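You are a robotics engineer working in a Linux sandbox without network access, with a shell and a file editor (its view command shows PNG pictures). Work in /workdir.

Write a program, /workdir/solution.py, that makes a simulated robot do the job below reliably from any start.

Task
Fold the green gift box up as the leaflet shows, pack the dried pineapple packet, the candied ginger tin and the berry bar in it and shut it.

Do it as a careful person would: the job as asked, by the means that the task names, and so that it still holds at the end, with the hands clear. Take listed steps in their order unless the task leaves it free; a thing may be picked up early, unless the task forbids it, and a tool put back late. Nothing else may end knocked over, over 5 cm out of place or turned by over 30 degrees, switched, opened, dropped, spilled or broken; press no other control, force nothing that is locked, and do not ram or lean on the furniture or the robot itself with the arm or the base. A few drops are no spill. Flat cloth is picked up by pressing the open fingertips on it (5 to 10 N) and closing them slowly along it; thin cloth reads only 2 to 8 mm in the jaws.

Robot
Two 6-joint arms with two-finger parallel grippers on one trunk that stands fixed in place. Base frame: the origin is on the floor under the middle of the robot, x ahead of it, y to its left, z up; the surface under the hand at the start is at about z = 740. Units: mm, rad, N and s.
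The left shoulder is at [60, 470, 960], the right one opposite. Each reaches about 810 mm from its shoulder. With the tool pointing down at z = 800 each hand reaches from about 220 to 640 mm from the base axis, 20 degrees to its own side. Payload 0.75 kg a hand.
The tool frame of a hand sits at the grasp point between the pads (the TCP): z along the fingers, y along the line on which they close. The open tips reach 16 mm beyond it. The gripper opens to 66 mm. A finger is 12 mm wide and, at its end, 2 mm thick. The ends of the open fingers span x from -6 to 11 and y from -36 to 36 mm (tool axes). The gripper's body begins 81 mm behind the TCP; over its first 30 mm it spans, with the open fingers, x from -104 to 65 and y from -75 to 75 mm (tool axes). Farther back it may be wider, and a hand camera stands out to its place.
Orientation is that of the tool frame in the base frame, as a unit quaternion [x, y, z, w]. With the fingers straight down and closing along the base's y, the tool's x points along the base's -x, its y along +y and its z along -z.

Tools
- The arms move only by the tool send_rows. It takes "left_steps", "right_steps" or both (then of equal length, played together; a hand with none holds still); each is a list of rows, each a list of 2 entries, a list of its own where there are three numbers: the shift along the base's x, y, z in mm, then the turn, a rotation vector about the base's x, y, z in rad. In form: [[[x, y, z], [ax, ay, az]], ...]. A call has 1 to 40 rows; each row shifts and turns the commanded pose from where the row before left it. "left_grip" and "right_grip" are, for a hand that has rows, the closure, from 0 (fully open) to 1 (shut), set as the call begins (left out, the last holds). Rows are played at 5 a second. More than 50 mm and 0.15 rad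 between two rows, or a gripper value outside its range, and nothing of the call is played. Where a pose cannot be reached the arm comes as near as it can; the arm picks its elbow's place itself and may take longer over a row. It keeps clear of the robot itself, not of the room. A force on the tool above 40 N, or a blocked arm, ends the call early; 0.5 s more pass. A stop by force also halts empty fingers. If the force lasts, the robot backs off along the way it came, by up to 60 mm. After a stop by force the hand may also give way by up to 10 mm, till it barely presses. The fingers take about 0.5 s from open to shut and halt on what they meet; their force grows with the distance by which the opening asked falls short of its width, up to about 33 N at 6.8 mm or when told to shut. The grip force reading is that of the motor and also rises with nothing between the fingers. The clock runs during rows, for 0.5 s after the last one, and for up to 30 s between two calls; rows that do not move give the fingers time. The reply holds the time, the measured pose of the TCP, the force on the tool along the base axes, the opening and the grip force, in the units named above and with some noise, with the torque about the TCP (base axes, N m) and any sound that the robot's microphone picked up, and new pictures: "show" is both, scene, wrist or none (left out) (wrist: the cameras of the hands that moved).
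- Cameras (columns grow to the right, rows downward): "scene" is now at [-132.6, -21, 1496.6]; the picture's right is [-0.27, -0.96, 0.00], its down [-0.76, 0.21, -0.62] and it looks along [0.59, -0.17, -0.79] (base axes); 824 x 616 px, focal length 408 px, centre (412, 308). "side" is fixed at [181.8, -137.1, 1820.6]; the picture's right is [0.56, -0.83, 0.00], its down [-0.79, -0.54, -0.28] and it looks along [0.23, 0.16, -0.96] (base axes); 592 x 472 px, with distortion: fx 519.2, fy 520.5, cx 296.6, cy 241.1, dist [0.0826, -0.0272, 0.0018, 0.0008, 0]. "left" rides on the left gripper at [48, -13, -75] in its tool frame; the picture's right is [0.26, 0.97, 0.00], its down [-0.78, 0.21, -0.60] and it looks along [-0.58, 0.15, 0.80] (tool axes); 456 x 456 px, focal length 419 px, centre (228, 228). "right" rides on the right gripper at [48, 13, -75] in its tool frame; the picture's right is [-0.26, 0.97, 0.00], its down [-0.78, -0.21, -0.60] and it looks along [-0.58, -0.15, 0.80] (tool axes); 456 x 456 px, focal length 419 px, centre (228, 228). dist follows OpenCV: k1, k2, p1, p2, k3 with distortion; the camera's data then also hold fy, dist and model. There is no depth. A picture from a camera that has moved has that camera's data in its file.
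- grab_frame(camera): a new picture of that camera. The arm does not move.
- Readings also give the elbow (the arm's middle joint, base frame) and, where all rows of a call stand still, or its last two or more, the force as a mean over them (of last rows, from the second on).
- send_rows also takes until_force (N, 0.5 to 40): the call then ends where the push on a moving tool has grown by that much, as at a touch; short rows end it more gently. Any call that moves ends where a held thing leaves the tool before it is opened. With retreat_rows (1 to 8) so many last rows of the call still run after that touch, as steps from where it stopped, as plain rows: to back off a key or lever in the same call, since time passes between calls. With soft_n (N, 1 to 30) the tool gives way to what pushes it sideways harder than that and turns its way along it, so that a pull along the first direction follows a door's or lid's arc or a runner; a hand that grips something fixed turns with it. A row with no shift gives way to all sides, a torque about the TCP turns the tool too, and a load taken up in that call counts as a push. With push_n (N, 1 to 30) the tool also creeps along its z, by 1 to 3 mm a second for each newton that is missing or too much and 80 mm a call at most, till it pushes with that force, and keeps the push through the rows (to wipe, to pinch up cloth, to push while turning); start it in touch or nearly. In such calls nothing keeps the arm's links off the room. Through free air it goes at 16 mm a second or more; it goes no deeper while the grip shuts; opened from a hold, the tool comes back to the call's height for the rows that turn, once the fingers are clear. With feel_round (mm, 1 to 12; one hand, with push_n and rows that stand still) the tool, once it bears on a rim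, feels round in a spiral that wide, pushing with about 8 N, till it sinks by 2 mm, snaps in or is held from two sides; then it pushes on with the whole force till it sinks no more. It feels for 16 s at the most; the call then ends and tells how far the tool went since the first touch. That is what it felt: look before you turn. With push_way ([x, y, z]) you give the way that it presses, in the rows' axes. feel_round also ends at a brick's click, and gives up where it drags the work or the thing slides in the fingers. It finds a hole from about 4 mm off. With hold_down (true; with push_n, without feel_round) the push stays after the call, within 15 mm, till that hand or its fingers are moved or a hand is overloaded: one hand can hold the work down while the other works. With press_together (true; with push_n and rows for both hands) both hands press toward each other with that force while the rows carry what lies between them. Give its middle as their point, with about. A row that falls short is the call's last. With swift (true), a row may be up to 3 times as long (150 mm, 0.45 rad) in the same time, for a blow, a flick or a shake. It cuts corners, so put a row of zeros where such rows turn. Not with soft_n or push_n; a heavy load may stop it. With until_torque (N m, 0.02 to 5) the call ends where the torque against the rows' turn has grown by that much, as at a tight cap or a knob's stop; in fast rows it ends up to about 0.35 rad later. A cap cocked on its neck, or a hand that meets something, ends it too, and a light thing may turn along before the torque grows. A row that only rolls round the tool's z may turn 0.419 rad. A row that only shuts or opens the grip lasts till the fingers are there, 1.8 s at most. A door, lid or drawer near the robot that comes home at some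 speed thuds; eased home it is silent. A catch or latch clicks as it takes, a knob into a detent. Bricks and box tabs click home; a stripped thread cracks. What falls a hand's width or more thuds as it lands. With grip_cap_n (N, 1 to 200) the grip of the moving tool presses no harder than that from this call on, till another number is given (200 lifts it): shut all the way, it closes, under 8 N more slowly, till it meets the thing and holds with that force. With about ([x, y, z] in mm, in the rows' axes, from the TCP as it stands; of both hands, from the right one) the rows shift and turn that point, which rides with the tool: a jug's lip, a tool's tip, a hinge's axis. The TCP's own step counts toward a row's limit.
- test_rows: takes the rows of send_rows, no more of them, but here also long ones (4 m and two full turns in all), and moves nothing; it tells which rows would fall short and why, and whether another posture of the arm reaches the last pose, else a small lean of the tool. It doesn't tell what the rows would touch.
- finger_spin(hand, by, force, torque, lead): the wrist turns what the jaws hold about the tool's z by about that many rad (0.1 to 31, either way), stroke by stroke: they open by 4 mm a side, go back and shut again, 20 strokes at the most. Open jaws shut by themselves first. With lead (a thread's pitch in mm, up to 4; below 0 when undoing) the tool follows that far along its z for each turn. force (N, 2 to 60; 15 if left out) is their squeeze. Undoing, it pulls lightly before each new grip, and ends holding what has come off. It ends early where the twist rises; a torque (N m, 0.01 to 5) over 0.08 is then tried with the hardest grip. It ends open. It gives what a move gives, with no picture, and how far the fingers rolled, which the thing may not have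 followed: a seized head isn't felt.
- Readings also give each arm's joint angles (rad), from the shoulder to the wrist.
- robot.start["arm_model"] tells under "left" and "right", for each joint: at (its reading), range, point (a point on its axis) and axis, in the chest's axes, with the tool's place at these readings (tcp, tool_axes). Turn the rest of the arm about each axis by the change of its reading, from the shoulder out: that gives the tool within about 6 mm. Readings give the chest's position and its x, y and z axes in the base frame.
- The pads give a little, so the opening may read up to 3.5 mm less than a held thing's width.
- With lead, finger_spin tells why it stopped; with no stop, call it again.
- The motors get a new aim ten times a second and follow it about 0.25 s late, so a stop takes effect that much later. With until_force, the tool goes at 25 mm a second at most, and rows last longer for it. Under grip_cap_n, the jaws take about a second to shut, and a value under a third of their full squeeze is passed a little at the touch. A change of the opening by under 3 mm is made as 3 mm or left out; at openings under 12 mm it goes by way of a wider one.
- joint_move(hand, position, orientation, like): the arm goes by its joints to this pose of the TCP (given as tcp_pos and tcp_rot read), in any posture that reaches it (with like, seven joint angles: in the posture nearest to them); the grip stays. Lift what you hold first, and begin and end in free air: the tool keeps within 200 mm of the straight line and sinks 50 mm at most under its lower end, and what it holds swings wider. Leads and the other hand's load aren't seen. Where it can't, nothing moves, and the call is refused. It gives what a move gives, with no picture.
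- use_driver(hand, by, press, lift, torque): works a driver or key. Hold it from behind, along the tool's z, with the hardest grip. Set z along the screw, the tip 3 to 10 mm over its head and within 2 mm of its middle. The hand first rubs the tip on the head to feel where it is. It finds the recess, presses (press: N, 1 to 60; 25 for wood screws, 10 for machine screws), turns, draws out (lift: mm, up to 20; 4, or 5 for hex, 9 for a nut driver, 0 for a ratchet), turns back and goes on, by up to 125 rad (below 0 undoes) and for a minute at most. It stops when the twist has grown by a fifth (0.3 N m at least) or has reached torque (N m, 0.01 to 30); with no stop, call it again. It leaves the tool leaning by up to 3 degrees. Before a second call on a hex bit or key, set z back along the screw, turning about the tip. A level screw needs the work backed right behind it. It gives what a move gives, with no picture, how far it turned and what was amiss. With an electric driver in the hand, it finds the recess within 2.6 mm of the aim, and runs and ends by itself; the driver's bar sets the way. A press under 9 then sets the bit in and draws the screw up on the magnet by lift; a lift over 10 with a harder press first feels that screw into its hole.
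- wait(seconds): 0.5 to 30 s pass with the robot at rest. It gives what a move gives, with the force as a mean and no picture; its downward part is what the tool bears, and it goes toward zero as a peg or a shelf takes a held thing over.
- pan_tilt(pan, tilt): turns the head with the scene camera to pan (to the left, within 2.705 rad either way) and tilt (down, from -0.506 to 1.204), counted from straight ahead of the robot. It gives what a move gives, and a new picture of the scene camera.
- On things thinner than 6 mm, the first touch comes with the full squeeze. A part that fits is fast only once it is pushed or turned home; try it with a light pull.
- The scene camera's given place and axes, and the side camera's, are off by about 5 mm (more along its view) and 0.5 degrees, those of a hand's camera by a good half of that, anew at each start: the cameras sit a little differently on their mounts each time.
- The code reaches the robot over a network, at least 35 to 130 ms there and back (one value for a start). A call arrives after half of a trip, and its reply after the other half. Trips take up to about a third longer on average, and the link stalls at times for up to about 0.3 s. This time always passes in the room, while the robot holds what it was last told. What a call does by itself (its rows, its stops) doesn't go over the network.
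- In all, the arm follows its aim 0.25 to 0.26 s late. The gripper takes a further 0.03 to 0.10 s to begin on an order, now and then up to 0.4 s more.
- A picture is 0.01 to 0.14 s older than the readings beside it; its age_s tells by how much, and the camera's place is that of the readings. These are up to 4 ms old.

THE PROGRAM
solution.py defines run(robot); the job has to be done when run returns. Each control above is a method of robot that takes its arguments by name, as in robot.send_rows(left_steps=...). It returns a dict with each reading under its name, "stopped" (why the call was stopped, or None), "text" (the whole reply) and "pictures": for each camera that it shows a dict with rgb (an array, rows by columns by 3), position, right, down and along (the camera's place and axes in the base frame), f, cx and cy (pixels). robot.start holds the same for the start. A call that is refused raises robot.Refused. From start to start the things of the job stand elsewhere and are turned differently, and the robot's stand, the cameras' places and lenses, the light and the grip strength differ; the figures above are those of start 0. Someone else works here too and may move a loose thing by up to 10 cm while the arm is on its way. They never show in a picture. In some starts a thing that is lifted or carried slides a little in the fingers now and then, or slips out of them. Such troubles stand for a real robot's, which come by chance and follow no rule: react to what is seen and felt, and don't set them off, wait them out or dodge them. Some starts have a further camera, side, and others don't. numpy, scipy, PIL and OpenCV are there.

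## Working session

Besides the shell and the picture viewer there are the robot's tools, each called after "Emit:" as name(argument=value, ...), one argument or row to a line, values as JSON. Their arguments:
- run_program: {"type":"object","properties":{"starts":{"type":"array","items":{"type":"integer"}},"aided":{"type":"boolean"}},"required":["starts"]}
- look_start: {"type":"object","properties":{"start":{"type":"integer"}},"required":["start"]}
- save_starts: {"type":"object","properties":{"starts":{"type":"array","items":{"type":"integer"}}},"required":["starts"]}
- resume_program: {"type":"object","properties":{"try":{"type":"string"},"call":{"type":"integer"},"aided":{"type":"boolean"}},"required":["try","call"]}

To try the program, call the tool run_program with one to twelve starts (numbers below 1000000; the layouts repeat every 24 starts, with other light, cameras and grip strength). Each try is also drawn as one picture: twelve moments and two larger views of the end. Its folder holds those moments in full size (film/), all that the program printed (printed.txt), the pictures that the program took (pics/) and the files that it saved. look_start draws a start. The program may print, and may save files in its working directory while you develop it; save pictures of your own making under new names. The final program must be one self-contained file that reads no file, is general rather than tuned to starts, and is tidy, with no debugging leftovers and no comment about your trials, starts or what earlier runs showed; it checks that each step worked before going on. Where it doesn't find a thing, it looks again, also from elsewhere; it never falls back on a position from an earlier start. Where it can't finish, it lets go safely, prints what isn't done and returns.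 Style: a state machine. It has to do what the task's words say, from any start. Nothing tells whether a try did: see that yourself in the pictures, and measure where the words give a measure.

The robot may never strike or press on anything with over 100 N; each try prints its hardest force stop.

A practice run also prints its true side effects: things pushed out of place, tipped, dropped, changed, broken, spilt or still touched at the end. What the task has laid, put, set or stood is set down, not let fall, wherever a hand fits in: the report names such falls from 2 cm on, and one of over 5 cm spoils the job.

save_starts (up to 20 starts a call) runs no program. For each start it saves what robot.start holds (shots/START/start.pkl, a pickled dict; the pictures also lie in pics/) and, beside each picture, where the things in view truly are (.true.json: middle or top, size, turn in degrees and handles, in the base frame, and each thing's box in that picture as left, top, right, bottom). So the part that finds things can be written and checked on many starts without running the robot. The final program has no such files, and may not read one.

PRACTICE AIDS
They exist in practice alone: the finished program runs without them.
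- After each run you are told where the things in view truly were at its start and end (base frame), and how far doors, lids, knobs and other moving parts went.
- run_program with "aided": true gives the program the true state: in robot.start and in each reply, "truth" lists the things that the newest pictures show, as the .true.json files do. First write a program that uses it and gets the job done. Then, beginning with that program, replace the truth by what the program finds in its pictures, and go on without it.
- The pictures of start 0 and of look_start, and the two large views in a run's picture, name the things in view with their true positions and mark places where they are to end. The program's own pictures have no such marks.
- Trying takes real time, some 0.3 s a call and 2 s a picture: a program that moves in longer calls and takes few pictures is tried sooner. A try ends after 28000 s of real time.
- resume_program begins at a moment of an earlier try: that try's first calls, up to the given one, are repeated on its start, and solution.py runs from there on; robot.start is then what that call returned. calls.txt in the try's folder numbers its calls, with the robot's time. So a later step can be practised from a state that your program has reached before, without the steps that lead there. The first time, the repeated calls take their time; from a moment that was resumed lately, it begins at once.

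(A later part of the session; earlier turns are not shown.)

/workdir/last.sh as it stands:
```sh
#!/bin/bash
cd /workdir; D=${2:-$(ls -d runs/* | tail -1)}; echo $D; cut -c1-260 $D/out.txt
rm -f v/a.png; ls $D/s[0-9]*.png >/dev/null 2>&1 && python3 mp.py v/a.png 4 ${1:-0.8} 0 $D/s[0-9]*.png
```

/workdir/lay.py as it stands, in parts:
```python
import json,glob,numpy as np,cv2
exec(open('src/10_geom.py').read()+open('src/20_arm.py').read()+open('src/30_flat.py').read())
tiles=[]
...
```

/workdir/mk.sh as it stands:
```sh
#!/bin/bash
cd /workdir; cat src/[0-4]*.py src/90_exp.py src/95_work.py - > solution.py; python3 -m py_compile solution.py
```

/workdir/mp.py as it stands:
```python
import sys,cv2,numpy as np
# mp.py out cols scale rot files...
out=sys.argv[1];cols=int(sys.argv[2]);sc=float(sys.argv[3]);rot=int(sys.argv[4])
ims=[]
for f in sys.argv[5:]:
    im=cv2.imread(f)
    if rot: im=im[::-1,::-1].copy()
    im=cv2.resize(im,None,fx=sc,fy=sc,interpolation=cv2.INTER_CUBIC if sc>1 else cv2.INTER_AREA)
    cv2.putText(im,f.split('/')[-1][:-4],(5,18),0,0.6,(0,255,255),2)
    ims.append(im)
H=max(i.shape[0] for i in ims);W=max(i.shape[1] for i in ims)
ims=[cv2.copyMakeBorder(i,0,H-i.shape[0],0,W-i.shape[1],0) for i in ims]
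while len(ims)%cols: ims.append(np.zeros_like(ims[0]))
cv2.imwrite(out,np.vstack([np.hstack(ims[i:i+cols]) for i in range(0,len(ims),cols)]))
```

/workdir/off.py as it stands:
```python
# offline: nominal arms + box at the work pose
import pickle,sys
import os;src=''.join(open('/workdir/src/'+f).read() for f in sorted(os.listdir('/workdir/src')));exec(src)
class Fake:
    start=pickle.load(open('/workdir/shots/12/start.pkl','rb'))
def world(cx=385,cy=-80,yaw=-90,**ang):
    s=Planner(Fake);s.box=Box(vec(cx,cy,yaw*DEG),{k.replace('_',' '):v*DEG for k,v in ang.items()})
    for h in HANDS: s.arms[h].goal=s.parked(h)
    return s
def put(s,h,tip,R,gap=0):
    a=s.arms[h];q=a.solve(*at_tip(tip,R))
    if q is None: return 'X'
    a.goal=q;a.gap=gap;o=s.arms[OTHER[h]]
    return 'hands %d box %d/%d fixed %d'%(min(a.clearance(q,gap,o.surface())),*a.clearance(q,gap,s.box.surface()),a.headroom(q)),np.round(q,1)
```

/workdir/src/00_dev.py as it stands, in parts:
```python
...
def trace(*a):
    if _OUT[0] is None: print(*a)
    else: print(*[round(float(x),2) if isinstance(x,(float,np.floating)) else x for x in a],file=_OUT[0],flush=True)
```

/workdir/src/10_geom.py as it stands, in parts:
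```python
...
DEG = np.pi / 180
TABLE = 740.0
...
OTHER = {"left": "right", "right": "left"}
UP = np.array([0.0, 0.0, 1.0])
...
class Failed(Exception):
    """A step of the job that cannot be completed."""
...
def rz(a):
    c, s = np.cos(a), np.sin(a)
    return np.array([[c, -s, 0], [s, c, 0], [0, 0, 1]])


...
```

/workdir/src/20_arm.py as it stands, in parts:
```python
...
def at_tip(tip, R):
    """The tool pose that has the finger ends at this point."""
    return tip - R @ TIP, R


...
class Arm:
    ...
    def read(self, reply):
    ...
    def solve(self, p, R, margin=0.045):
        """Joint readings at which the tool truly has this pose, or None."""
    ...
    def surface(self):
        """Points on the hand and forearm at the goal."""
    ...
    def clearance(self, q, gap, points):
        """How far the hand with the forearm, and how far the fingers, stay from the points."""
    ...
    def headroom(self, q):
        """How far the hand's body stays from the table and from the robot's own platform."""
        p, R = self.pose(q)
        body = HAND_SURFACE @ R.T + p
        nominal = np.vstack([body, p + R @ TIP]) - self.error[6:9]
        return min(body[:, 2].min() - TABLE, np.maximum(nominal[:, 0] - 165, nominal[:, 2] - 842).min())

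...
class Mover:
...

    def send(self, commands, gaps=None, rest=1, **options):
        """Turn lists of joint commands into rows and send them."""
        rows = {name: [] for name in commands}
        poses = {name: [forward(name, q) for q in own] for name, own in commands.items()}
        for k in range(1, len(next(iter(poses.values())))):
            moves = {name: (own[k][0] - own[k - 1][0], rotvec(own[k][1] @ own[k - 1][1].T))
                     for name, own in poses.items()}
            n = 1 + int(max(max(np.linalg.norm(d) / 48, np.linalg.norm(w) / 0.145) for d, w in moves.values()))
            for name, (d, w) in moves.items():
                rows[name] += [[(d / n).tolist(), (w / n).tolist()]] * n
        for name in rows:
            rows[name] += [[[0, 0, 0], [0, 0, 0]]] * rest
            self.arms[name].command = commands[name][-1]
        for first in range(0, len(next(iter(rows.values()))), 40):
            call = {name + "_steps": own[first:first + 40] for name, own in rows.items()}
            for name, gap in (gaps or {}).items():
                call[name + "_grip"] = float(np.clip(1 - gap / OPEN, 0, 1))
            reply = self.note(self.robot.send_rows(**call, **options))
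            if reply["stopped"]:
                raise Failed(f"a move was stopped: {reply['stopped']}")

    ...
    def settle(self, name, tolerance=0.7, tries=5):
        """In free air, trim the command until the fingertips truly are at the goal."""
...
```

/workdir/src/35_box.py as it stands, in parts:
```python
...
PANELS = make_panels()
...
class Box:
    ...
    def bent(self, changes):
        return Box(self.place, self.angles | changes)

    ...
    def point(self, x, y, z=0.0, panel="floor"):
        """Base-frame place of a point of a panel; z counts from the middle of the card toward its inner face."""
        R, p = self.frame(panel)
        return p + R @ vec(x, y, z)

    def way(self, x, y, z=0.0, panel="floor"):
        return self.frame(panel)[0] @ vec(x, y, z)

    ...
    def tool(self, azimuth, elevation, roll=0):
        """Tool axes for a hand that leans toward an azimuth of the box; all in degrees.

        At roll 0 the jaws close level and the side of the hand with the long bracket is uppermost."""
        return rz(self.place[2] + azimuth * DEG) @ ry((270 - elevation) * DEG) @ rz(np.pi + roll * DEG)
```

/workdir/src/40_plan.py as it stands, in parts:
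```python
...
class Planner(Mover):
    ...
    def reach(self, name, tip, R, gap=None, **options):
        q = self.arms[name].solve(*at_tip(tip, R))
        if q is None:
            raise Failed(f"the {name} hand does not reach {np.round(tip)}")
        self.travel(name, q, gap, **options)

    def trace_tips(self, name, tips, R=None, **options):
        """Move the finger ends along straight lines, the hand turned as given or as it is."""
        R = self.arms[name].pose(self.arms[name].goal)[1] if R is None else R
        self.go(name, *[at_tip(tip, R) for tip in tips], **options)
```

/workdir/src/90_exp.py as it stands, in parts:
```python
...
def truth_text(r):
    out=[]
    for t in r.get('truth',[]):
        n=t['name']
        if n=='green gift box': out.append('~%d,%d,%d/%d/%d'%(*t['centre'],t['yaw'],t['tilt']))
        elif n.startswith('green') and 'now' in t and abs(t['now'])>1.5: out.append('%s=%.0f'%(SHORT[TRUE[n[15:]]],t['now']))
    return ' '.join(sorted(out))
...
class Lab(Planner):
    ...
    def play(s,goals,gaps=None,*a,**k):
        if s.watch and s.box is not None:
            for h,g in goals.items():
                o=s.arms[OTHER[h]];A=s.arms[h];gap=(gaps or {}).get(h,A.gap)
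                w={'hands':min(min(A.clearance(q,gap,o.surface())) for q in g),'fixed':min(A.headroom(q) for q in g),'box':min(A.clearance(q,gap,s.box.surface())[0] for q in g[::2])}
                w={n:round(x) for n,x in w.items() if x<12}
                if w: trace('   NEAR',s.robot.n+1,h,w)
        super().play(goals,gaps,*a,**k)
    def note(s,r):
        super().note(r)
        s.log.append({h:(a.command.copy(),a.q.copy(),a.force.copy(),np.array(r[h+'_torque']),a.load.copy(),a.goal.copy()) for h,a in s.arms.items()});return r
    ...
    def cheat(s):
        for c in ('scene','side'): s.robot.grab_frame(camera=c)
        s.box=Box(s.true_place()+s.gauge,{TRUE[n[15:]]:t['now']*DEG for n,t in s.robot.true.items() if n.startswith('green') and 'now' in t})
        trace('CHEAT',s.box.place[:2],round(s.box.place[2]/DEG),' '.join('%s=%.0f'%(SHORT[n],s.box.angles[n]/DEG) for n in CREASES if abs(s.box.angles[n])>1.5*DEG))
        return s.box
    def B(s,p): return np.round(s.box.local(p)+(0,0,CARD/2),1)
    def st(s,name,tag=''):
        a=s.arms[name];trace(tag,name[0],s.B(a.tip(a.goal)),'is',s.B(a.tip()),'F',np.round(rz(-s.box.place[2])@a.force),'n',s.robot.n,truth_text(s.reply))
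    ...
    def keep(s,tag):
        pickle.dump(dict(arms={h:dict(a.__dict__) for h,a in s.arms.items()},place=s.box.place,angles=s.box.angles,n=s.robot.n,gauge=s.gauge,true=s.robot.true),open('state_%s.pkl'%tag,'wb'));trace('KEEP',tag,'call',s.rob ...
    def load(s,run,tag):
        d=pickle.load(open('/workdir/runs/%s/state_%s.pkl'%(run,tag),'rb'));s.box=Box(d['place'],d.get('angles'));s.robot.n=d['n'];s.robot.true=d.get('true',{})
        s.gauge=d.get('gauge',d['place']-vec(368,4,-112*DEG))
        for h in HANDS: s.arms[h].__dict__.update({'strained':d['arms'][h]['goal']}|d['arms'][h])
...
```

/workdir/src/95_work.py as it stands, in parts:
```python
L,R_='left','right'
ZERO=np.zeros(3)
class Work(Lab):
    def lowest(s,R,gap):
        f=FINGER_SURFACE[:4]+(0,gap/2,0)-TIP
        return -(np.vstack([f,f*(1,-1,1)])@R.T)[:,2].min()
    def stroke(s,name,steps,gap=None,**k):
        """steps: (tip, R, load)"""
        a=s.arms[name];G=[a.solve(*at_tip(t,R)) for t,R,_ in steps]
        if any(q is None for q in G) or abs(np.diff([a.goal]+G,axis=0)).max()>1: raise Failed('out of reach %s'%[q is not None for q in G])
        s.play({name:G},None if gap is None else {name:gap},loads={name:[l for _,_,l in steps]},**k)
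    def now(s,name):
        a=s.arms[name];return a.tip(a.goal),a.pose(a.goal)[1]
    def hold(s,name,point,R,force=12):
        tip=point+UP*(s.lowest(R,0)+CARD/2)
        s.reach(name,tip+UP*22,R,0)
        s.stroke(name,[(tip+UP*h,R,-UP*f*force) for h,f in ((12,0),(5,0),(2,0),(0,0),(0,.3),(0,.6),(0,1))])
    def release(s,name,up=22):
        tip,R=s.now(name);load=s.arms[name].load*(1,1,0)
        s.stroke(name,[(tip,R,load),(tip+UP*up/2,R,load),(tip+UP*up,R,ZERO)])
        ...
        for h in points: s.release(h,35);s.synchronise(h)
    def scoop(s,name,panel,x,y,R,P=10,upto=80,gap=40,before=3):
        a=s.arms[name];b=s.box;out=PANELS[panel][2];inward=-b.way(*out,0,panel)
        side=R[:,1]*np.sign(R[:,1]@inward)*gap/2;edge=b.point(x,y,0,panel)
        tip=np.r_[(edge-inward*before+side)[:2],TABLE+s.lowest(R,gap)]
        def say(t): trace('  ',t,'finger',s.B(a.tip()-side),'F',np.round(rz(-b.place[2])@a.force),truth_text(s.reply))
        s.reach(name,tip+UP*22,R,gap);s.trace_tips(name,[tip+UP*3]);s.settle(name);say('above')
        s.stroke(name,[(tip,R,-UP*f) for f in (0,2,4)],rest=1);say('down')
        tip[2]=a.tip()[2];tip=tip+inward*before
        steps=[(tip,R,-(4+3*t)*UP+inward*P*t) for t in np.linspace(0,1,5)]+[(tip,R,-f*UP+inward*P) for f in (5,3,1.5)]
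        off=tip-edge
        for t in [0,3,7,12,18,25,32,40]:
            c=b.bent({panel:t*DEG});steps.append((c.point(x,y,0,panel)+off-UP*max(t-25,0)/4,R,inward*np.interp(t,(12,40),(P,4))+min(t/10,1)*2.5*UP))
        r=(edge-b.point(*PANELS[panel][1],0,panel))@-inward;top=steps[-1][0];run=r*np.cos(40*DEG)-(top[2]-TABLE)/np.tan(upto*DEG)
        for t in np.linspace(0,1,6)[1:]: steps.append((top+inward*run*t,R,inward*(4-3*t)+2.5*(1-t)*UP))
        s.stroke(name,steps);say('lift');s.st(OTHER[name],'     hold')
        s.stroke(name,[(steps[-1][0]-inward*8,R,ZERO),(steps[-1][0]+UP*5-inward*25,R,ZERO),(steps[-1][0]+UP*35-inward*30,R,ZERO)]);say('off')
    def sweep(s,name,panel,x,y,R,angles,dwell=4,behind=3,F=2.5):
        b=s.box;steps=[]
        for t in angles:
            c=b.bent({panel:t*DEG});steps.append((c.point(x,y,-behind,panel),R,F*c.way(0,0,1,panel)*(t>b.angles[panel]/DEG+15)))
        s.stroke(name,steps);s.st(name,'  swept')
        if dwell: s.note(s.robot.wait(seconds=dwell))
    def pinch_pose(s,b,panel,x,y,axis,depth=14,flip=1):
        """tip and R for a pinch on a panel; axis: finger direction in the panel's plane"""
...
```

Emit:
resume_program(
  try="035_start12",
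  call=79,
  aided=true,
)

```text
start 12: the program ran to its end; ended at 220 s after 24 calls; force stops 0; side effects: giftbox is still touched; picture: runs/037_start12/film.png
truly, at the start (base frame, mm): green gift box middle [368.0, 4.0, 741.0], turned -112.0 degrees; dried pineapple packet middle [271.0, 241.0, 753.0], turned 171.0 degrees; green gift box inside top [371.0, 3.0, 742.0], turned -112.0 degrees; candied ginger tin middle [461.0, 250.0, 753.0], turned 5.0 degrees; berry bar middle [565.0, 259.0, 750.0], turned 122.0 degrees; lamp post middle [531.0, 348.0, 835.0], turned -90.0 degrees; lamp post middle [531.0, 402.0, 835.0], turned -90.0 degrees; green gift box right outer wall middle [326.0, -99.0, 741.0], turned to -0.0 degrees (shut 90.0, open 0.0); kale marker middle [415.0, 375.0, 775.0], turned -90.0 degrees; basil marker middle [465.0, 375.0, 775.0], turned -90.0 degrees; green gift box right wall top middle [316.0, -124.0, 741.0], turned to -0.0 degrees (shut 90.0, open 0.0); green gift box back wall middle [438.0, -24.0, 741.0], turned to -0.0 degrees (shut 90.0, open 0.0); green gift box right back ear middle [398.0, -121.0, 741.0], turned to 0.0 degrees (shut 90.0, open 0.0); green gift box front wall middle [297.0, 32.0, 741.0], turned to 0.0 degrees (shut 90.0, open 0.0); green gift box right front ear middle [259.0, -66.0, 741.0], turned to -0.0 degrees (shut 90.0, open 0.0); chard marker middle [365.0, 375.0, 775.0], turned -90.0 degrees
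truly, at the end (base frame, mm): green gift box middle [390.0, -101.0, 741.0], turned -88.0 degrees; dried pineapple packet middle [271.0, 241.0, 753.0], turned 171.0 degrees; green gift box inside top [394.0, -101.0, 742.0], turned -88.0 degrees; candied ginger tin middle [461.0, 250.0, 753.0], turned 5.0 degrees; berry bar middle [565.0, 259.0, 750.0], turned 122.0 degrees; green gift box left outer wall middle [386.0, 10.0, 741.0], turned to 0.6 degrees (shut 90.0, open 0.0); green gift box left back ear middle [445.0, 7.0, 763.0], turned to -2.3 degrees (shut 90.0, open 0.0); green gift box back wall middle [448.0, -99.0, 765.0], turned to 73.7 degrees (shut 90.0, open 0.0); green gift box left wall top middle [385.0, 37.0, 742.0], turned to 0.8 degrees (shut 90.0, open 0.0); green gift box front wall middle [315.0, -104.0, 743.0], turned to 4.4 degrees (shut 90.0, open 0.0); green gift box left front ear middle [312.0, 2.0, 743.0], turned to 0.0 degrees (shut 90.0, open 0.0); green gift box left inner wall middle [384.0, 64.0, 742.0], turned to -0.0 degrees (shut 90.0, open 0.0); green gift box left lid wing middle [503.0, -1.0, 791.0], turned to 0.4 degrees (shut 90.0, open 0.0); green gift box lid middle [505.0, -96.0, 791.0], turned to -71.7 degrees (shut 90.0, open 0.0); green gift box right front ear middle [320.0, -209.0, 743.0], turned to 0.0 degrees (shut 90.0, open 0.0); green gift box right back ear middle [453.0, -204.0, 763.0], turned to -2.3 degrees (shut 90.0, open 0.0)
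truly, parts that move: green gift box right outer wall turns from 90 (shut) to 0 (open) degrees: -0 at the start, -0 to 0.5 on the way, 0.5 at the end; green gift box right wall top turns from 90 (shut) to 0 (open) degrees: -0 at the start, -0 to 0.9 on the way, 0.9 at the end; green gift box back wall turns from 90 (shut) to 0 (open) degrees: -0 at the start, -0 to 145.2 on the way, 73.7 at the end; green gift box right back ear turns from 90 (shut) to 0 (open) degrees: 0 at the start, -16.2 to 0.1 on the way, -2.3 at the end; green gift box front wall turns from 90 (shut) to 0 (open) degrees: 0 at the start, 0 to 4.4 on the way, 4.4 at the end; green gift box right front ear turns from 90 (shut) to 0 (open) degrees: -0 at the start, -0 to -0 on the way, 0 at the end; green gift box right lid wing turns from 90 (shut) to 0 (open) degrees: 64.2 at the start, 62.4 to 64.2 on the way, 63.7 at the end; green gift box left outer wall turns from 90 (shut) to 0 (open) degrees: 0.2 at the start, 0 to 0.6 on the way, 0.6 at the end
```

```bash
cd /workdir && ./last.sh
```

```text
runs/037_start12
154 r [85.1 30.  47.8] is [86.7 34.  54.5] F [ 3.  0. 15.] n 80 B=144 Lid=-129 lBE=-12 rBE=-12 rW=63 ~385,-103,741/-89/0
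dwell r [85.1 30.  47.8] is [86.7 33.6 53.9] F [ 1.  2. 12.] n 81 B=145 Lid=-130 lBE=-16 rBE=-16 rW=62 ~385,-102,741/-89/0
92 r [85.1 71.6 78.4] is [87.7 70.3 77.4] F [ 1. -2. -0.] n 82 B=90 Lid=-71 lBE=-2 rBE=-2 rW=64 ~384,-103,741/-90/0
CHEAT [389.77 -92.79] -90 B=77 Lid=-71 lBE=-2 rBE=-2 rW=64
hold l [-50.   20.    2.7] is [-51.5  19.5   1.5] F [ 6.  4. 16.] n 89 B=77 Lid=-71 lBE=-2 rBE=-2 rW=64 ~384,-103,741/-90/0
KEEP back call 89
   NEAR 90 right {'hands': 0}
   NEAR 91 right {'hands': -5}
   above finger [ -34.9 -103.9    2.9] F [ 1. -0.  1.] B=77 Lid=-71 lBE=-2 rBE=-2 ~384,-102,741/-90/0
   NEAR 97 right {'hands': -4}
   down finger [ -34.2 -104.4   -0.5] F [ 2. -1.  9.] B=77 Lid=-71 lBE=-2 rBE=-2 ~384,-102,741/-90/0
   NEAR 98 right {'hands': -7}
   TEXT 98 right hand out of reach, approached as far as the arm can: row 20 (row 20: the arm would meet the other arm; short by 4.0 mm and 0.0 rad)
   lift finger [-31.7 -61.4  30.8] F [ 4. -1.  1.] B=74 F=4 Lid=-72 lBE=-2 rBE=-2 ~390,-101,741/-88/0
     hold l [-50.   20.    2.7] is [-54.4  22.2   1.6] F [ 3.  3. 19.] n 98 B=74 F=4 Lid=-72 lBE=-2 rBE=-2 ~390,-101,741/-88/0
   NEAR 99 right {'hands': -1}
   off finger [-36.5 -93.3  68.4] F [-4.  2. -0.] B=74 F=4 Lid=-72 lBE=-2 rBE=-2 ~390,-101,741/-88/0
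CHEAT [395.77 -90.79] -88 F=4 B=74 Lid=-72 lBE=-2 rBE=-2 rW=64
KEEP front call 101
```

```bash
cd /workdir && python3 - <<'E'
s=open('src/95_work.py').read()
s=s.replace("""    def stroke(s,name,steps,gap=None,**k):""","""    def stroke(s,name,steps,gap=None,counter=0,**k):""")
s=s.replace("""        s.play({name:G},None if gap is None else {name:gap},loads={name:[l for _,_,l in steps]},**k)""","""        goals,loads={name:G},{name:[l for _,_,l in steps]}
        if counter:
            o=s.arms[OTHER[name]];goals[o.name]=[o.goal]*len(G);loads[o.name]=[o.load*UP-counter*l*(1,1,0) for _,_,l in steps]
        s.play(goals,None if gap is None else {name:gap},loads=loads,**k)""")
s=s.replace("""        s.stroke(name,steps);say('lift');s.st(OTHER[name],'     hold')""","""        for part in ([steps] if not slow else [steps[:5]]+[steps[k:k+2] for k in range(5,len(steps),2)]):
            s.stroke(name,part,counter=counter);say('lift');s.st(OTHER[name],'     hold')""")
s=s.replace("gap=40,before=3","gap=40,before=3,counter=.6,slow=False")
s=s.replace("""inward*30,R,ZERO)]);say""","""inward*30,R,ZERO)],counter=counter);say""")
open('src/95_work.py','w').write(s)
E
./mk.sh <<'E'
def exp(s):
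    s.load('031_start12','B');b=s.cheat()
    s.stroke(L,[(*s.now(L),-UP*16)]);s.st(L,'hold')
    s.scoop(R_,'front',22,-101,b.tool(-90,75,-90),P=10,slow=True)
    b=s.cheat();s.keep('front')
E
```

```text
(no output)
```

Emit:
resume_program(
  try="031_start12",
  call=47,
  aided=true,
)

```text
start 12: the program ran to its end; ended at 159 s after 23 calls; force stops 0; side effects: giftbox is still touched; picture: runs/038_start12/film.png
truly, at the start (base frame, mm): green gift box middle [368.0, 4.0, 741.0], turned -112.0 degrees; dried pineapple packet middle [271.0, 241.0, 753.0], turned 171.0 degrees; green gift box inside top [371.0, 3.0, 742.0], turned -112.0 degrees; candied ginger tin middle [461.0, 250.0, 753.0], turned 5.0 degrees; berry bar middle [565.0, 259.0, 750.0], turned 122.0 degrees; lamp post middle [531.0, 348.0, 835.0], turned -90.0 degrees; lamp post middle [531.0, 402.0, 835.0], turned -90.0 degrees; green gift box right outer wall middle [326.0, -99.0, 741.0], turned to -0.0 degrees (shut 90.0, open 0.0); kale marker middle [415.0, 375.0, 775.0], turned -90.0 degrees; basil marker middle [465.0, 375.0, 775.0], turned -90.0 degrees; green gift box right wall top middle [316.0, -124.0, 741.0], turned to -0.0 degrees (shut 90.0, open 0.0); green gift box back wall middle [438.0, -24.0, 741.0], turned to -0.0 degrees (shut 90.0, open 0.0); green gift box right back ear middle [398.0, -121.0, 741.0], turned to 0.0 degrees (shut 90.0, open 0.0); green gift box front wall middle [297.0, 32.0, 741.0], turned to 0.0 degrees (shut 90.0, open 0.0); green gift box right front ear middle [259.0, -66.0, 741.0], turned to -0.0 degrees (shut 90.0, open 0.0); chard marker middle [365.0, 375.0, 775.0], turned -90.0 degrees
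truly, at the end (base frame, mm): green gift box middle [387.0, -103.0, 741.0], turned -88.0 degrees; dried pineapple packet middle [271.0, 241.0, 753.0], turned 171.0 degrees; green gift box inside top [391.0, -103.0, 742.0], turned -88.0 degrees; candied ginger tin middle [461.0, 250.0, 753.0], turned 5.0 degrees; berry bar middle [565.0, 259.0, 750.0], turned 122.0 degrees; green gift box back wall middle [463.0, -100.0, 741.0], turned to 0.1 degrees (shut 90.0, open 0.0); green gift box front wall middle [311.0, -106.0, 744.0], turned to 6.9 degrees (shut 90.0, open 0.0); green gift box left back ear middle [457.0, 5.0, 741.0], turned to 0.0 degrees (shut 90.0, open 0.0); green gift box left outer wall middle [383.0, 8.0, 741.0], turned to 0.4 degrees (shut 90.0, open 0.0); green gift box lid middle [538.0, -97.0, 741.0], turned to -0.1 degrees (shut 90.0, open 0.0); green gift box right front ear middle [317.0, -211.0, 744.0], turned to 0.0 degrees (shut 90.0, open 0.0); green gift box right back ear middle [465.0, -205.0, 741.0], turned to 0.4 degrees (shut 90.0, open 0.0); green gift box right outer wall middle [391.0, -214.0, 741.0], turned to 0.3 degrees (shut 90.0, open 0.0); green gift box left wall top middle [382.0, 35.0, 741.0], turned to 0.9 degrees (shut 90.0, open 0.0); green gift box left lid wing middle [536.0, -2.0, 741.0], turned to 0.0 degrees (shut 90.0, open 0.0); green gift box left front ear middle [309.0, 0.0, 744.0], turned to 0.0 degrees (shut 90.0, open 0.0)
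truly, parts that move: green gift box right outer wall turns from 90 (shut) to 0 (open) degrees: -0 at the start, -0 to 0.5 on the way, 0.3 at the end; green gift box right wall top turns from 90 (shut) to 0 (open) degrees: -0 at the start, -0 to 1 on the way, 0.8 at the end; green gift box back wall turns from 90 (shut) to 0 (open) degrees: -0 at the start, -0 to 0.1 on the way, 0.1 at the end; green gift box right back ear turns from 90 (shut) to 0 (open) degrees: 0 at the start, 0 to 0.4 on the way, 0.4 at the end; green gift box front wall turns from 90 (shut) to 0 (open) degrees: 0 at the start, 0 to 18 on the way, 6.9 at the end; green gift box right front ear turns from 90 (shut) to 0 (open) degrees: -0 at the start, -0 to 0.1 on the way, 0 at the end; green gift box right inner wall turns from 90 (shut) to 0 (open) degrees: -0 at the start, -0 to -0 on the way, -0 at the end; green gift box left outer wall turns from 90 (shut) to 0 (open) degrees: 0.2 at the start, 0.2 to 0.5 on the way, 0.4 at the end
```

```bash
cd /workdir && ./last.sh
```

```text
runs/038_start12
CHEAT [391.77 -93.79] -89 
hold l [-0.  42.   2.7] is [-1.  41.9  1.5] F [ 8.  4. 18.] n 50 ~386,-104,741/-89/0
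   above finger [  21.4 -103.7    3.8] F [-2.  2. -2.] ~385,-104,741/-89/0
   down finger [  22.8 -104.5   -0.7] F [-1.  1.  9.] ~385,-103,741/-89/0
   lift finger [  21.9 -100.4    0.1] F [  3. -14.  10.] ~385,-103,741/-89/0
     hold l [-0.  42.   2.7] is [-1.8 41.5  1.1] F [ 2.  9. 17.] n 59 ~385,-103,741/-89/0
   lift finger [ 20.5 -99.4   0.7] F [ -1. -12.  -2.] ~386,-103,741/-89/0
     hold l [-0.  42.   2.7] is [-2.2 42.4  1. ] F [ 2.  9. 19.] n 60 ~386,-103,741/-89/0
   NEAR 61 right {'hands': 12}
   lift finger [ 21.4 -98.    1.6] F [ -1. -13.  -2.] ~387,-104,741/-88/0
     hold l [-0.  42.   2.7] is [-2.5 42.8  1.2] F [ 3.  9. 18.] n 61 ~387,-104,741/-88/0
   lift finger [ 21.5 -97.1   7.3] F [ -0. -12.  -3.] F=6 ~387,-104,741/-88/0
     hold l [-0.  42.   2.7] is [-2.5 42.8  1.1] F [ 2.  8. 19.] n 62 F=6 ~387,-104,741/-88/0
   lift finger [ 21.3 -94.7  16.9] F [  1. -10.  -2.] F=18 ~387,-104,741/-88/0
     hold l [-0.  42.   2.7] is [-2.6 42.9  1.1] F [-2.  4. 20.] n 63 F=18 ~387,-104,741/-88/0
   lift finger [ 27.5 -74.9  30. ] F [-1.  0. -1.] F=7 ~387,-103,741/-88/0
     hold l [-0.  42.   2.7] is [-3.1 41.9  1.6] F [4. 6. 8.] n 64 F=7 ~387,-103,741/-88/0
   lift finger [ 25.3 -72.9  32.5] F [ 2. -2.  0.] F=7 ~387,-103,741/-88/0
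     hold l [-0.  42.   2.7] is [-3.2 41.8  1.6] F [3. 5. 9.] n 65 F=7 ~387,-103,741/-88/0
   lift finger [ 24.6 -62.7  31. ] F [ 3. -1.  1.] F=7 ~387,-103,741/-88/0
     hold l [-0.  42.   2.7] is [-3.2 41.7  1.8] F [2. 4. 9.] n 66 F=7 ~387,-103,741/-88/0
   NEAR 67 right {'hands': 3}
   lift finger [ 24.  -54.5  28.9] F [ 3. -2.  1.] F=7 ~387,-103,741/-88/0
     hold l [-0.  42.   2.7] is [-3.5 41.5  1.9] F [1. 1. 9.] n 67 F=7 ~387,-103,741/-88/0
   NEAR 68 right {'hands': 11}
   NEAR 68 left {'hands': 2}
   off finger [ 21.9 -86.3  62.7] F [-1.  1. -2.] F=7 ~387,-103,741/-88/0
CHEAT [392.77 -92.79] -88 F=7
KEEP front call 70
```

```bash
cd /workdir && cat >> off.py <<'E'
import itertools
def rate(s,h,poses,boxes=None,other=True):
    """min clearance over key poses (tip,R,gap): other hand, box body, fixed; and the least elbow bend / wrist bend"""
    a=s.arms[h];o=s.arms[OTHER[h]].surface();out=[]
    for k,(tip,R,gap) in enumerate(poses):
        q=a.solve(*at_tip(tip,R))
        if q is None: return None
        b=(boxes[k] if boxes else s.box).surface()
        out.append((min(a.clearance(q,gap,o)),a.clearance(q,gap,b)[0],a.headroom(q),q[2]*57,q[4]*57))
    return np.min(out,0)
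def hold_at(s,h,x,y,az,el,roll,boxes=None):
    R=s.box.tool(az,el,roll);tip=s.box.point(x,y,2);a=s.arms[h];q=a.solve(*at_tip(tip,R))
    if q is None: return None
    a.goal=q;a.gap=0;far=[n for n in PANELS if n!='floor']
    c=np.min([a.clearance(q,0,(lambda p:p[p[:,2]>744])(np.vstack([b.surface(far),[[0,0,2000]]]))) for b in boxes or [s.box]],0)
    return np.r_[c,a.headroom(q),q[2]*57,q[4]*57]
E
cat > t1.py <<'E'
exec(open('off.py').read())
s=world(395,-90);b=s.box;res=[]
boxes=[b.bent({'front':t*DEG}) for t in (0,45,90,155)]
for x,y,az,el,roll in itertools.product((-15,-35),(10,25),(-170,-150),(48,58),(-90,90,0)):
    h=hold_at(s,L,x,y,az,el,roll,boxes)
    if h is None or min(h[:3])<5: continue
    for sx,r in itertools.product((-20,20),(90,-90)):
        R=b.tool(-90,72,r)
        w=rate(s,R_,[(b.point(sx,-101+10,3),R,20),(b.point(sx,-58+10,28),R,20)],[boxes[0],boxes[2]])
        if w is not None: res.append((min(w[:3].min(),25)-abs(sx-x)/10,(x,y,az,el,roll),h.round(),(sx,r),w.round()))
for r in sorted(res,key=lambda r:-r[0])[:10]: print(*r[1:])
E
python3 t1.py
```

```text
(-35, 25, -170, 48, -90) [ 6.  6. 25. 75. 24.] (20, -90) [ 14.  72.  28. 102.  35.]
(-35, 25, -170, 58, -90) [18.  9. 45. 66. 33.] (20, -90) [ 13.  72.  28. 102.  35.]
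(-15, 25, -170, 58, -90) [16.  9. 45. 59. 36.] (20, -90) [  9.  72.  28. 102.  35.]
(-35, 25, -170, 48, -90) [ 6.  6. 25. 75. 24.] (-20, -90) [ 6. 72. 28. 92. 40.]
(-35, 25, -170, 58, -90) [18.  9. 45. 66. 33.] (-20, -90) [ 2. 72. 28. 92. 40.]
(-15, 25, -170, 58, 0) [22.  7. 50. 59. 36.] (20, -90) [  2.  72.  28. 102.  35.]
(-15, 25, -170, 58, 90) [19.  6. 45. 61. 35.] (20, -90) [  0.  72.  28. 102.  35.]
(-35, 25, -170, 58, 0) [24.  7. 50. 66. 33.] (20, -90) [  2.  72.  28. 102.  35.]
(-35, 25, -170, 58, 90) [24.  5. 45. 67. 32.] (20, -90) [  0.  72.  28. 102.  35.]
(-35, 25, -170, 58, 0) [24.  7. 50. 66. 33.] (-20, -90) [-5. 72. 28. 92. 40.]
```

```bash
cd /workdir && python3 - <<'E'
s=open('src/95_work.py').read()
i=s.index("    def scoop(");j=s.index("    def sweep(")
s=s[:i]+'''    def scoop(s,name,panel,x,y,R,P=10,lift=2.5,passes=(25,80),gap=20,counter=.6):
        a=s.arms[name];b=s.box.bent({n:0 for n in [panel]});out=PANELS[panel][2];inward=-b.way(*out,0,panel)
        side=R[:,1]*np.sign(R[:,1]@inward)*gap/2;edge=b.point(x,y,0,panel)
        foot=np.r_[(edge+side)[:2],TABLE+s.lowest(R,gap)];r=(edge-b.point(*PANELS[panel][1],0,panel))@-inward
        def say(t): trace('  ',t,'finger',s.B(a.tip()-side),'F',np.round(rz(-b.place[2])@a.force),truth_text(s.reply))
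        s.reach(name,foot-inward*3+UP*22,R,gap)
        for upto in passes:
            s.trace_tips(name,[foot-inward*3+UP*3]);s.settle(name)
            s.stroke(name,[(foot-inward*3,R,-UP*f) for f in (0,2,4)],rest=1)
            tip=np.r_[foot[:2],a.tip()[2]]
            steps=[(tip,R,-(4+3*t)*UP+inward*P*t) for t in np.linspace(0,1,5)]+[(tip,R,-f*UP+inward*P) for f in (4,1)]
            for t in np.r_[0:min(upto,36)+1:6]*DEG:
                along,normal=inward*np.cos(t)-UP*np.sin(t),inward*np.sin(t)+UP*np.cos(t)
                steps.append((tip+r*(inward-along),R,along*P*np.interp(t/DEG,(24,40),(1,.5))+normal*lift*min(t/DEG/6,1)))
            top,_,load=steps[-1]
            if upto>40:
                run=r*np.cos(36*DEG)-(top[2]-TABLE)/np.tan(upto*DEG)
                steps+=[(top+inward*run*t,R,load*(1-t)+inward*t) for t in np.linspace(0,1,6)[1:]]
            s.stroke(name,steps,counter=counter);say('lift');top=steps[-1][0]
            back=np.r_[(foot-inward*6)[:2],top[2]]
            s.stroke(name,[(top,R,ZERO),((top+back)/2,R,ZERO),(back,R,ZERO)],counter=counter);say('off')
'''+s[j:]
s=s.replace("""        for t in angles:
            c=b.bent({panel:t*DEG});steps.append((c.point(x,y,-behind,panel),R,F*c.way(0,0,1,panel)*(t>b.angles[panel]/DEG+15)))
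        s.stroke(name,steps);s.st(name,'  swept')
        if dwell: s.note(s.robot.wait(seconds=dwell))""","""        for t in angles:
            c=b.bent({panel:t*DEG});steps.append((c.point(x,y,-behind,panel),R,np.interp(t,(angles[0],angles[0]+20,135,155),(0,F,F,end))*c.way(0,0,1,panel)))
        s.stroke(name,steps);s.st(name,'  swept')
        if dwell: s.note(s.robot.wait(seconds=dwell));s.st(name,'  dwelt')
        if back: s.stroke(name,[(b.bent({panel:t*DEG}).point(x,y,-behind-3,panel),R,ZERO) for t in back])""").replace("behind=3,F=2.5)","behind=3,F=2,end=5,back=())")
open('src/95_work.py','w').write(s)
E
./mk.sh <<'E'
def exp(s):
    s.load('031_start12','B');s.release(L);b=s.cheat()
    s.hold(L,b.point(-30,25),b.tool(-170,56,-90),16);s.st(L,'hold')
    s.scoop(R_,'front',20,-101,b.tool(-90,72,-90))
    b=s.cheat();s.keep('scooped');t0=b.angles['front']/DEG
    Rr=b.tool(-75,58,0)
    s.reach(R_,b.bent({'front':(t0-15)*DEG}).point(45,-98,-10,'front'),Rr,0)
    s.sweep(R_,'front',45,-88,Rr,np.r_[np.arange(t0-5,150,10),155],dwell=20,back=(140,120,100,85,70))
    s.trace_tips(R_,[s.now(R_)[0]+b.way(0,-15,30)]);b=s.cheat();s.note(s.robot.wait(seconds=20));s.st(R_);s.keep('front')
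E
```

```text
(no output)
```

Emit:
resume_program(
  try="031_start12",
  call=47,
  aided=true,
)

```text
start 12: the program ran to its end; ended at 170 s after 25 calls; force stops 1, the hardest at 47 N; side effects: giftbox is still touched; giftbox front is still touched; picture: runs/039_start12/film.png
truly, at the start (base frame, mm): green gift box middle [368.0, 4.0, 741.0], turned -112.0 degrees; dried pineapple packet middle [271.0, 241.0, 753.0], turned 171.0 degrees; green gift box inside top [371.0, 3.0, 742.0], turned -112.0 degrees; candied ginger tin middle [461.0, 250.0, 753.0], turned 5.0 degrees; berry bar middle [565.0, 259.0, 750.0], turned 122.0 degrees; lamp post middle [531.0, 348.0, 835.0], turned -90.0 degrees; lamp post middle [531.0, 402.0, 835.0], turned -90.0 degrees; green gift box right outer wall middle [326.0, -99.0, 741.0], turned to -0.0 degrees (shut 90.0, open 0.0); kale marker middle [415.0, 375.0, 775.0], turned -90.0 degrees; basil marker middle [465.0, 375.0, 775.0], turned -90.0 degrees; green gift box right wall top middle [316.0, -124.0, 741.0], turned to -0.0 degrees (shut 90.0, open 0.0); green gift box back wall middle [438.0, -24.0, 741.0], turned to -0.0 degrees (shut 90.0, open 0.0); green gift box right back ear middle [398.0, -121.0, 741.0], turned to 0.0 degrees (shut 90.0, open 0.0); green gift box front wall middle [297.0, 32.0, 741.0], turned to 0.0 degrees (shut 90.0, open 0.0); green gift box right front ear middle [259.0, -66.0, 741.0], turned to -0.0 degrees (shut 90.0, open 0.0); chard marker middle [365.0, 375.0, 775.0], turned -90.0 degrees
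truly, at the end (base frame, mm): green gift box middle [390.0, -103.0, 741.0], turned -86.0 degrees; dried pineapple packet middle [271.0, 241.0, 753.0], turned 171.0 degrees; green gift box inside top [394.0, -102.0, 742.0], turned -86.0 degrees; candied ginger tin middle [461.0, 250.0, 753.0], turned 5.0 degrees; berry bar middle [565.0, 259.0, 750.0], turned 122.0 degrees; green gift box front wall middle [315.0, -108.0, 741.0], turned to -0.0 degrees (shut 90.0, open 0.0); green gift box right front ear middle [323.0, -213.0, 741.0], turned to 0.9 degrees (shut 90.0, open 0.0); green gift box back wall middle [466.0, -97.0, 741.0], turned to 0.1 degrees (shut 90.0, open 0.0); green gift box left outer wall middle [382.0, 8.0, 741.0], turned to 0.4 degrees (shut 90.0, open 0.0); green gift box left wall top middle [380.0, 35.0, 741.0], turned to 0.6 degrees (shut 90.0, open 0.0); green gift box right outer wall middle [398.0, -213.0, 741.0], turned to 0.5 degrees (shut 90.0, open 0.0); green gift box left front ear middle [308.0, -3.0, 741.0], turned to 0.2 degrees (shut 90.0, open 0.0); green gift box left inner wall middle [378.0, 62.0, 742.0], turned to 0.0 degrees (shut 90.0, open 0.0); green gift box right wall top middle [400.0, -241.0, 741.0], turned to 0.2 degrees (shut 90.0, open 0.0); green gift box lid middle [541.0, -92.0, 741.0], turned to -0.1 degrees (shut 90.0, open 0.0); green gift box left lid wing middle [535.0, 4.0, 741.0], turned to 0.0 degrees (shut 90.0, open 0.0)
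truly, parts that move: green gift box right outer wall turns from 90 (shut) to 0 (open) degrees: -0 at the start, -0 to 0.6 on the way, 0.5 at the end; green gift box right wall top turns from 90 (shut) to 0 (open) degrees: -0 at the start, -0 to 1 on the way, 0.2 at the end; green gift box back wall turns from 90 (shut) to 0 (open) degrees: -0 at the start, -0 to 0.2 on the way, 0.1 at the end; green gift box right back ear turns from 90 (shut) to 0 (open) degrees: 0 at the start, 0 to 0.6 on the way, 0.6 at the end; green gift box front wall turns from 90 (shut) to 0 (open) degrees: 0 at the start, 0 to 1 on the way, -0 at the end; green gift box right front ear turns from 90 (shut) to 0 (open) degrees: -0 at the start, -0 to 0.9 on the way, 0.9 at the end; green gift box right inner wall turns from 90 (shut) to 0 (open) degrees: -0 at the start, -0 to -0 on the way, -0 at the end; green gift box left outer wall turns from 90 (shut) to 0 (open) degrees: 0.2 at the start, 0.2 to 0.8 on the way, 0.4 at the end
```

```bash
cd /workdir && ./last.sh
```

```text
runs/039_start12
CHEAT [391.77 -93.79] -89 
hold l [-30.   25.    2.6] is [-30.4  25.    1.6] F [ 8.  4. 19.] n 52 ~386,-104,741/-89/0
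   lift finger [ 31.6 -70.3  24.1] F [ 0. -0. -2.] ~389,-103,741/-87/0
   off finger [  21.  -106.7   19.5] F [-3.  2. -1.] ~389,-103,741/-87/0
   lift finger [ 20.4 -55.   30.1] F [ 3. -1.  1.] ~390,-103,741/-86/0
   off finger [  18.3 -107.5   30.8] F [-3.  1. -1.] ~390,-103,741/-86/0
CHEAT [395.77 -92.79] -86 
KEEP scooped call 69
   TEXT 70 stops so far: 1, the hardest at 47 N
   TEXT 70 stopped in row 19 (right hand): the force on the tool passed its limit at 47 N (the readings are from after the stop); the commanded pose is now the measured one
rget]}, None if gap is None else {name: gap}, **options)
           ~~~~~~~~~^^^^^^^^^^^^^^^^^^^^^^^^^^^^^^^^^^^^^^^^^^^^^^^^^^^^^^^^^^^^^^^^^^^^^^^^^^^
  File "solution.py", line 815, in play
    super().play(goals,gaps,*a,**k)
    ~~~~~~~~~~~~^^^^^^^^^^^^^^^^^^^
  File "solution.py", line 339, in play
    self.send(commands, gaps, rest, **options)
    ~~~~~~~~~^^^^^^^^^^^^^^^^^^^^^^^^^^^^^^^^^
  File "solution.py", line 360, in send
    raise Failed(f"a move was stopped: {reply['stopped']}")
<run_path>.Failed: a move was stopped: stopped in row 19 (right hand): the force on the tool passed its limit at 47 N (the readings are from after the stop); the commanded pose is now the measured one
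```

```bash
cd /workdir && python3 - <<'E'
s=open('src/20_arm.py').read()
s=s.replace("def send(self, commands, gaps=None, rest=1, **options):","def send(self, commands, gaps=None, rest=1, pace=48.0, **options):")
s=s.replace('''"""Turn lists of joint commands into rows and send them."""''','''"""Turn lists of joint commands into rows no longer than pace, and send them."""''')
s=s.replace("np.linalg.norm(d) / 48,","np.linalg.norm(d) / pace,")
s=s.replace('''                raise Failed(f"a move was stopped: {reply['stopped']}")
''','''                raise Failed(f"a move was stopped: {reply['stopped']}")
''')
open('src/20_arm.py','w').write(s)
s=open('src/95_work.py').read()
s=s.replace("""            steps=[(tip,R,-(4+3*t)*UP+inward*P*t) for t in np.linspace(0,1,5)]+[(tip,R,-f*UP+inward*P) for f in (4,1)]
            for t in np.r_[0:min(upto,36)+1:6]*DEG:""","""            s.stroke(name,[(tip,R,-(4+3*t)*UP+inward*P*t) for t in np.linspace(0,1,5)],counter=counter);say('load')
            s.stroke(name,[(tip,R,-f*UP+inward*P) for f in (4,1)],counter=counter,pace=1.5,rest=0);say('ease');steps=[]
            for t in np.r_[8:min(upto,40)+1:8]*DEG:""").replace("np.cos(36*DEG)","np.cos(40*DEG)").replace("passes=(25,80)","passes=(32,80)")
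open('src/95_work.py','w').write(s)
E
./mk.sh <<'E'
def exp(s):
    s.load('031_start12','B');s.release(L);b=s.cheat()
    s.hold(L,b.point(-30,25),b.tool(-170,56,-90),16);s.st(L,'hold')
    s.scoop(R_,'front',20,-101,b.tool(-90,76,-90))
    b=s.cheat();s.keep('scooped');t0=b.angles['front']/DEG
    if t0<20: return
    Rr=b.tool(-75,58,0)
    s.reach(R_,b.bent({'front':(t0-15)*DEG}).point(45,-98,-10,'front'),Rr,0)
    s.sweep(R_,'front',45,-88,Rr,np.r_[np.arange(t0-5,150,10),155],dwell=20,back=(140,120,100,85,70))
    s.trace_tips(R_,[s.now(R_)[0]+b.way(0,-15,30)]);b=s.cheat();s.note(s.robot.wait(seconds=20));s.st(R_);s.keep('front')
E
```

```text
(no output)
```

Emit:
resume_program(
  try="031_start12",
  call=47,
  aided=true,
)

```text
start 12: the program ran to its end; ended at 153 s after 16 calls; force stops 1, the hardest at 40 N; side effects: giftbox is still touched; picture: runs/040_start12/film.png
truly, at the start (base frame, mm): green gift box middle [368.0, 4.0, 741.0], turned -112.0 degrees; dried pineapple packet middle [271.0, 241.0, 753.0], turned 171.0 degrees; green gift box inside top [371.0, 3.0, 742.0], turned -112.0 degrees; candied ginger tin middle [461.0, 250.0, 753.0], turned 5.0 degrees; berry bar middle [565.0, 259.0, 750.0], turned 122.0 degrees; lamp post middle [531.0, 348.0, 835.0], turned -90.0 degrees; lamp post middle [531.0, 402.0, 835.0], turned -90.0 degrees; green gift box right outer wall middle [326.0, -99.0, 741.0], turned to -0.0 degrees (shut 90.0, open 0.0); kale marker middle [415.0, 375.0, 775.0], turned -90.0 degrees; basil marker middle [465.0, 375.0, 775.0], turned -90.0 degrees; green gift box right wall top middle [316.0, -124.0, 741.0], turned to -0.0 degrees (shut 90.0, open 0.0); green gift box back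 wall middle [438.0, -24.0, 741.0], turned to -0.0 degrees (shut 90.0, open 0.0); green gift box right back ear middle [398.0, -121.0, 741.0], turned to 0.0 degrees (shut 90.0, open 0.0); green gift box front wall middle [297.0, 32.0, 741.0], turned to 0.0 degrees (shut 90.0, open 0.0); green gift box right front ear middle [259.0, -66.0, 741.0], turned to -0.0 degrees (shut 90.0, open 0.0); chard marker middle [365.0, 375.0, 775.0], turned -90.0 degrees
truly, at the end (base frame, mm): green gift box middle [389.0, -104.0, 741.0], turned -87.0 degrees; dried pineapple packet middle [271.0, 241.0, 753.0], turned 171.0 degrees; green gift box inside top [393.0, -103.0, 742.0], turned -87.0 degrees; candied ginger tin middle [461.0, 250.0, 753.0], turned 5.0 degrees; berry bar middle [565.0, 259.0, 750.0], turned 122.0 degrees; green gift box front wall middle [314.0, -107.0, 741.0], turned to 0.0 degrees (shut 90.0, open 0.0); green gift box back wall middle [465.0, -100.0, 741.0], turned to 0.1 degrees (shut 90.0, open 0.0); green gift box left outer wall middle [384.0, 7.0, 741.0], turned to 0.6 degrees (shut 90.0, open 0.0); green gift box right front ear middle [320.0, -213.0, 741.0], turned to 0.6 degrees (shut 90.0, open 0.0); green gift box left wall top middle [382.0, 35.0, 742.0], turned to 0.7 degrees (shut 90.0, open 0.0); green gift box left front ear middle [310.0, -2.0, 741.0], turned to 0.0 degrees (shut 90.0, open 0.0); green gift box left inner wall middle [381.0, 61.0, 742.0], turned to 0.0 degrees (shut 90.0, open 0.0); green gift box lid middle [540.0, -96.0, 741.0], turned to -0.1 degrees (shut 90.0, open 0.0); green gift box right outer wall middle [395.0, -214.0, 741.0], turned to 0.4 degrees (shut 90.0, open 0.0); green gift box left lid wing middle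 [537.0, 0.0, 741.0], turned to 0.0 degrees (shut 90.0, open 0.0); green gift box right back ear middle [469.0, -205.0, 741.0], turned to 0.6 degrees (shut 90.0, open 0.0)
truly, parts that move: green gift box right outer wall turns from 90 (shut) to 0 (open) degrees: -0 at the start, -0 to 0.4 on the way, 0.4 at the end; green gift box right wall top turns from 90 (shut) to 0 (open) degrees: -0 at the start, -0 to 1 on the way, 1 at the end; green gift box back wall turns from 90 (shut) to 0 (open) degrees: -0 at the start, -0 to 0.1 on the way, 0.1 at the end; green gift box right back ear turns from 90 (shut) to 0 (open) degrees: 0 at the start, 0 to 0.6 on the way, 0.6 at the end; green gift box front wall turns from 90 (shut) to 0 (open) degrees: 0 at the start, 0 to 0.2 on the way, 0 at the end; green gift box right front ear turns from 90 (shut) to 0 (open) degrees: -0 at the start, -0 to 0.6 on the way, 0.6 at the end; green gift box right inner wall turns from 90 (shut) to 0 (open) degrees: -0 at the start, -0 to -0 on the way, -0 at the end; green gift box left outer wall turns from 90 (shut) to 0 (open) degrees: 0.2 at the start, 0.2 to 0.6 on the way, 0.6 at the end
```

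```bash
cd /workdir && ./last.sh
```

```text
runs/040_start12
CHEAT [391.77 -93.79] -89 
hold l [-30.   25.    2.6] is [-30.2  24.6   1.6] F [ 8.  4. 20.] n 52 ~386,-104,741/-89/0
   TEXT 61 stops so far: 1, the hardest at 40 N
   TEXT 61 stopped in row 6 (left hand): the force on the tool passed its limit at 40 N (the readings are from after the stop); the commanded pose is now the measured one
888, in stroke
    s.play(goals,None if gap is None else {name:gap},loads=loads,**k)
    ~~~~~~^^^^^^^^^^^^^^^^^^^^^^^^^^^^^^^^^^^^^^^^^^^^^^^^^^^^^^^^^^^
  File "solution.py", line 815, in play
    super().play(goals,gaps,*a,**k)
    ~~~~~~~~~~~~^^^^^^^^^^^^^^^^^^^
  File "solution.py", line 339, in play
    self.send(commands, gaps, rest, **options)
    ~~~~~~~~~^^^^^^^^^^^^^^^^^^^^^^^^^^^^^^^^^
  File "solution.py", line 360, in send
    raise Failed(f"a move was stopped: {reply['stopped']}")
<run_path>.Failed: a move was stopped: stopped in row 6 (left hand): the force on the tool passed its limit at 40 N (the readings are from after the stop); the commanded pose is now the measured one
```

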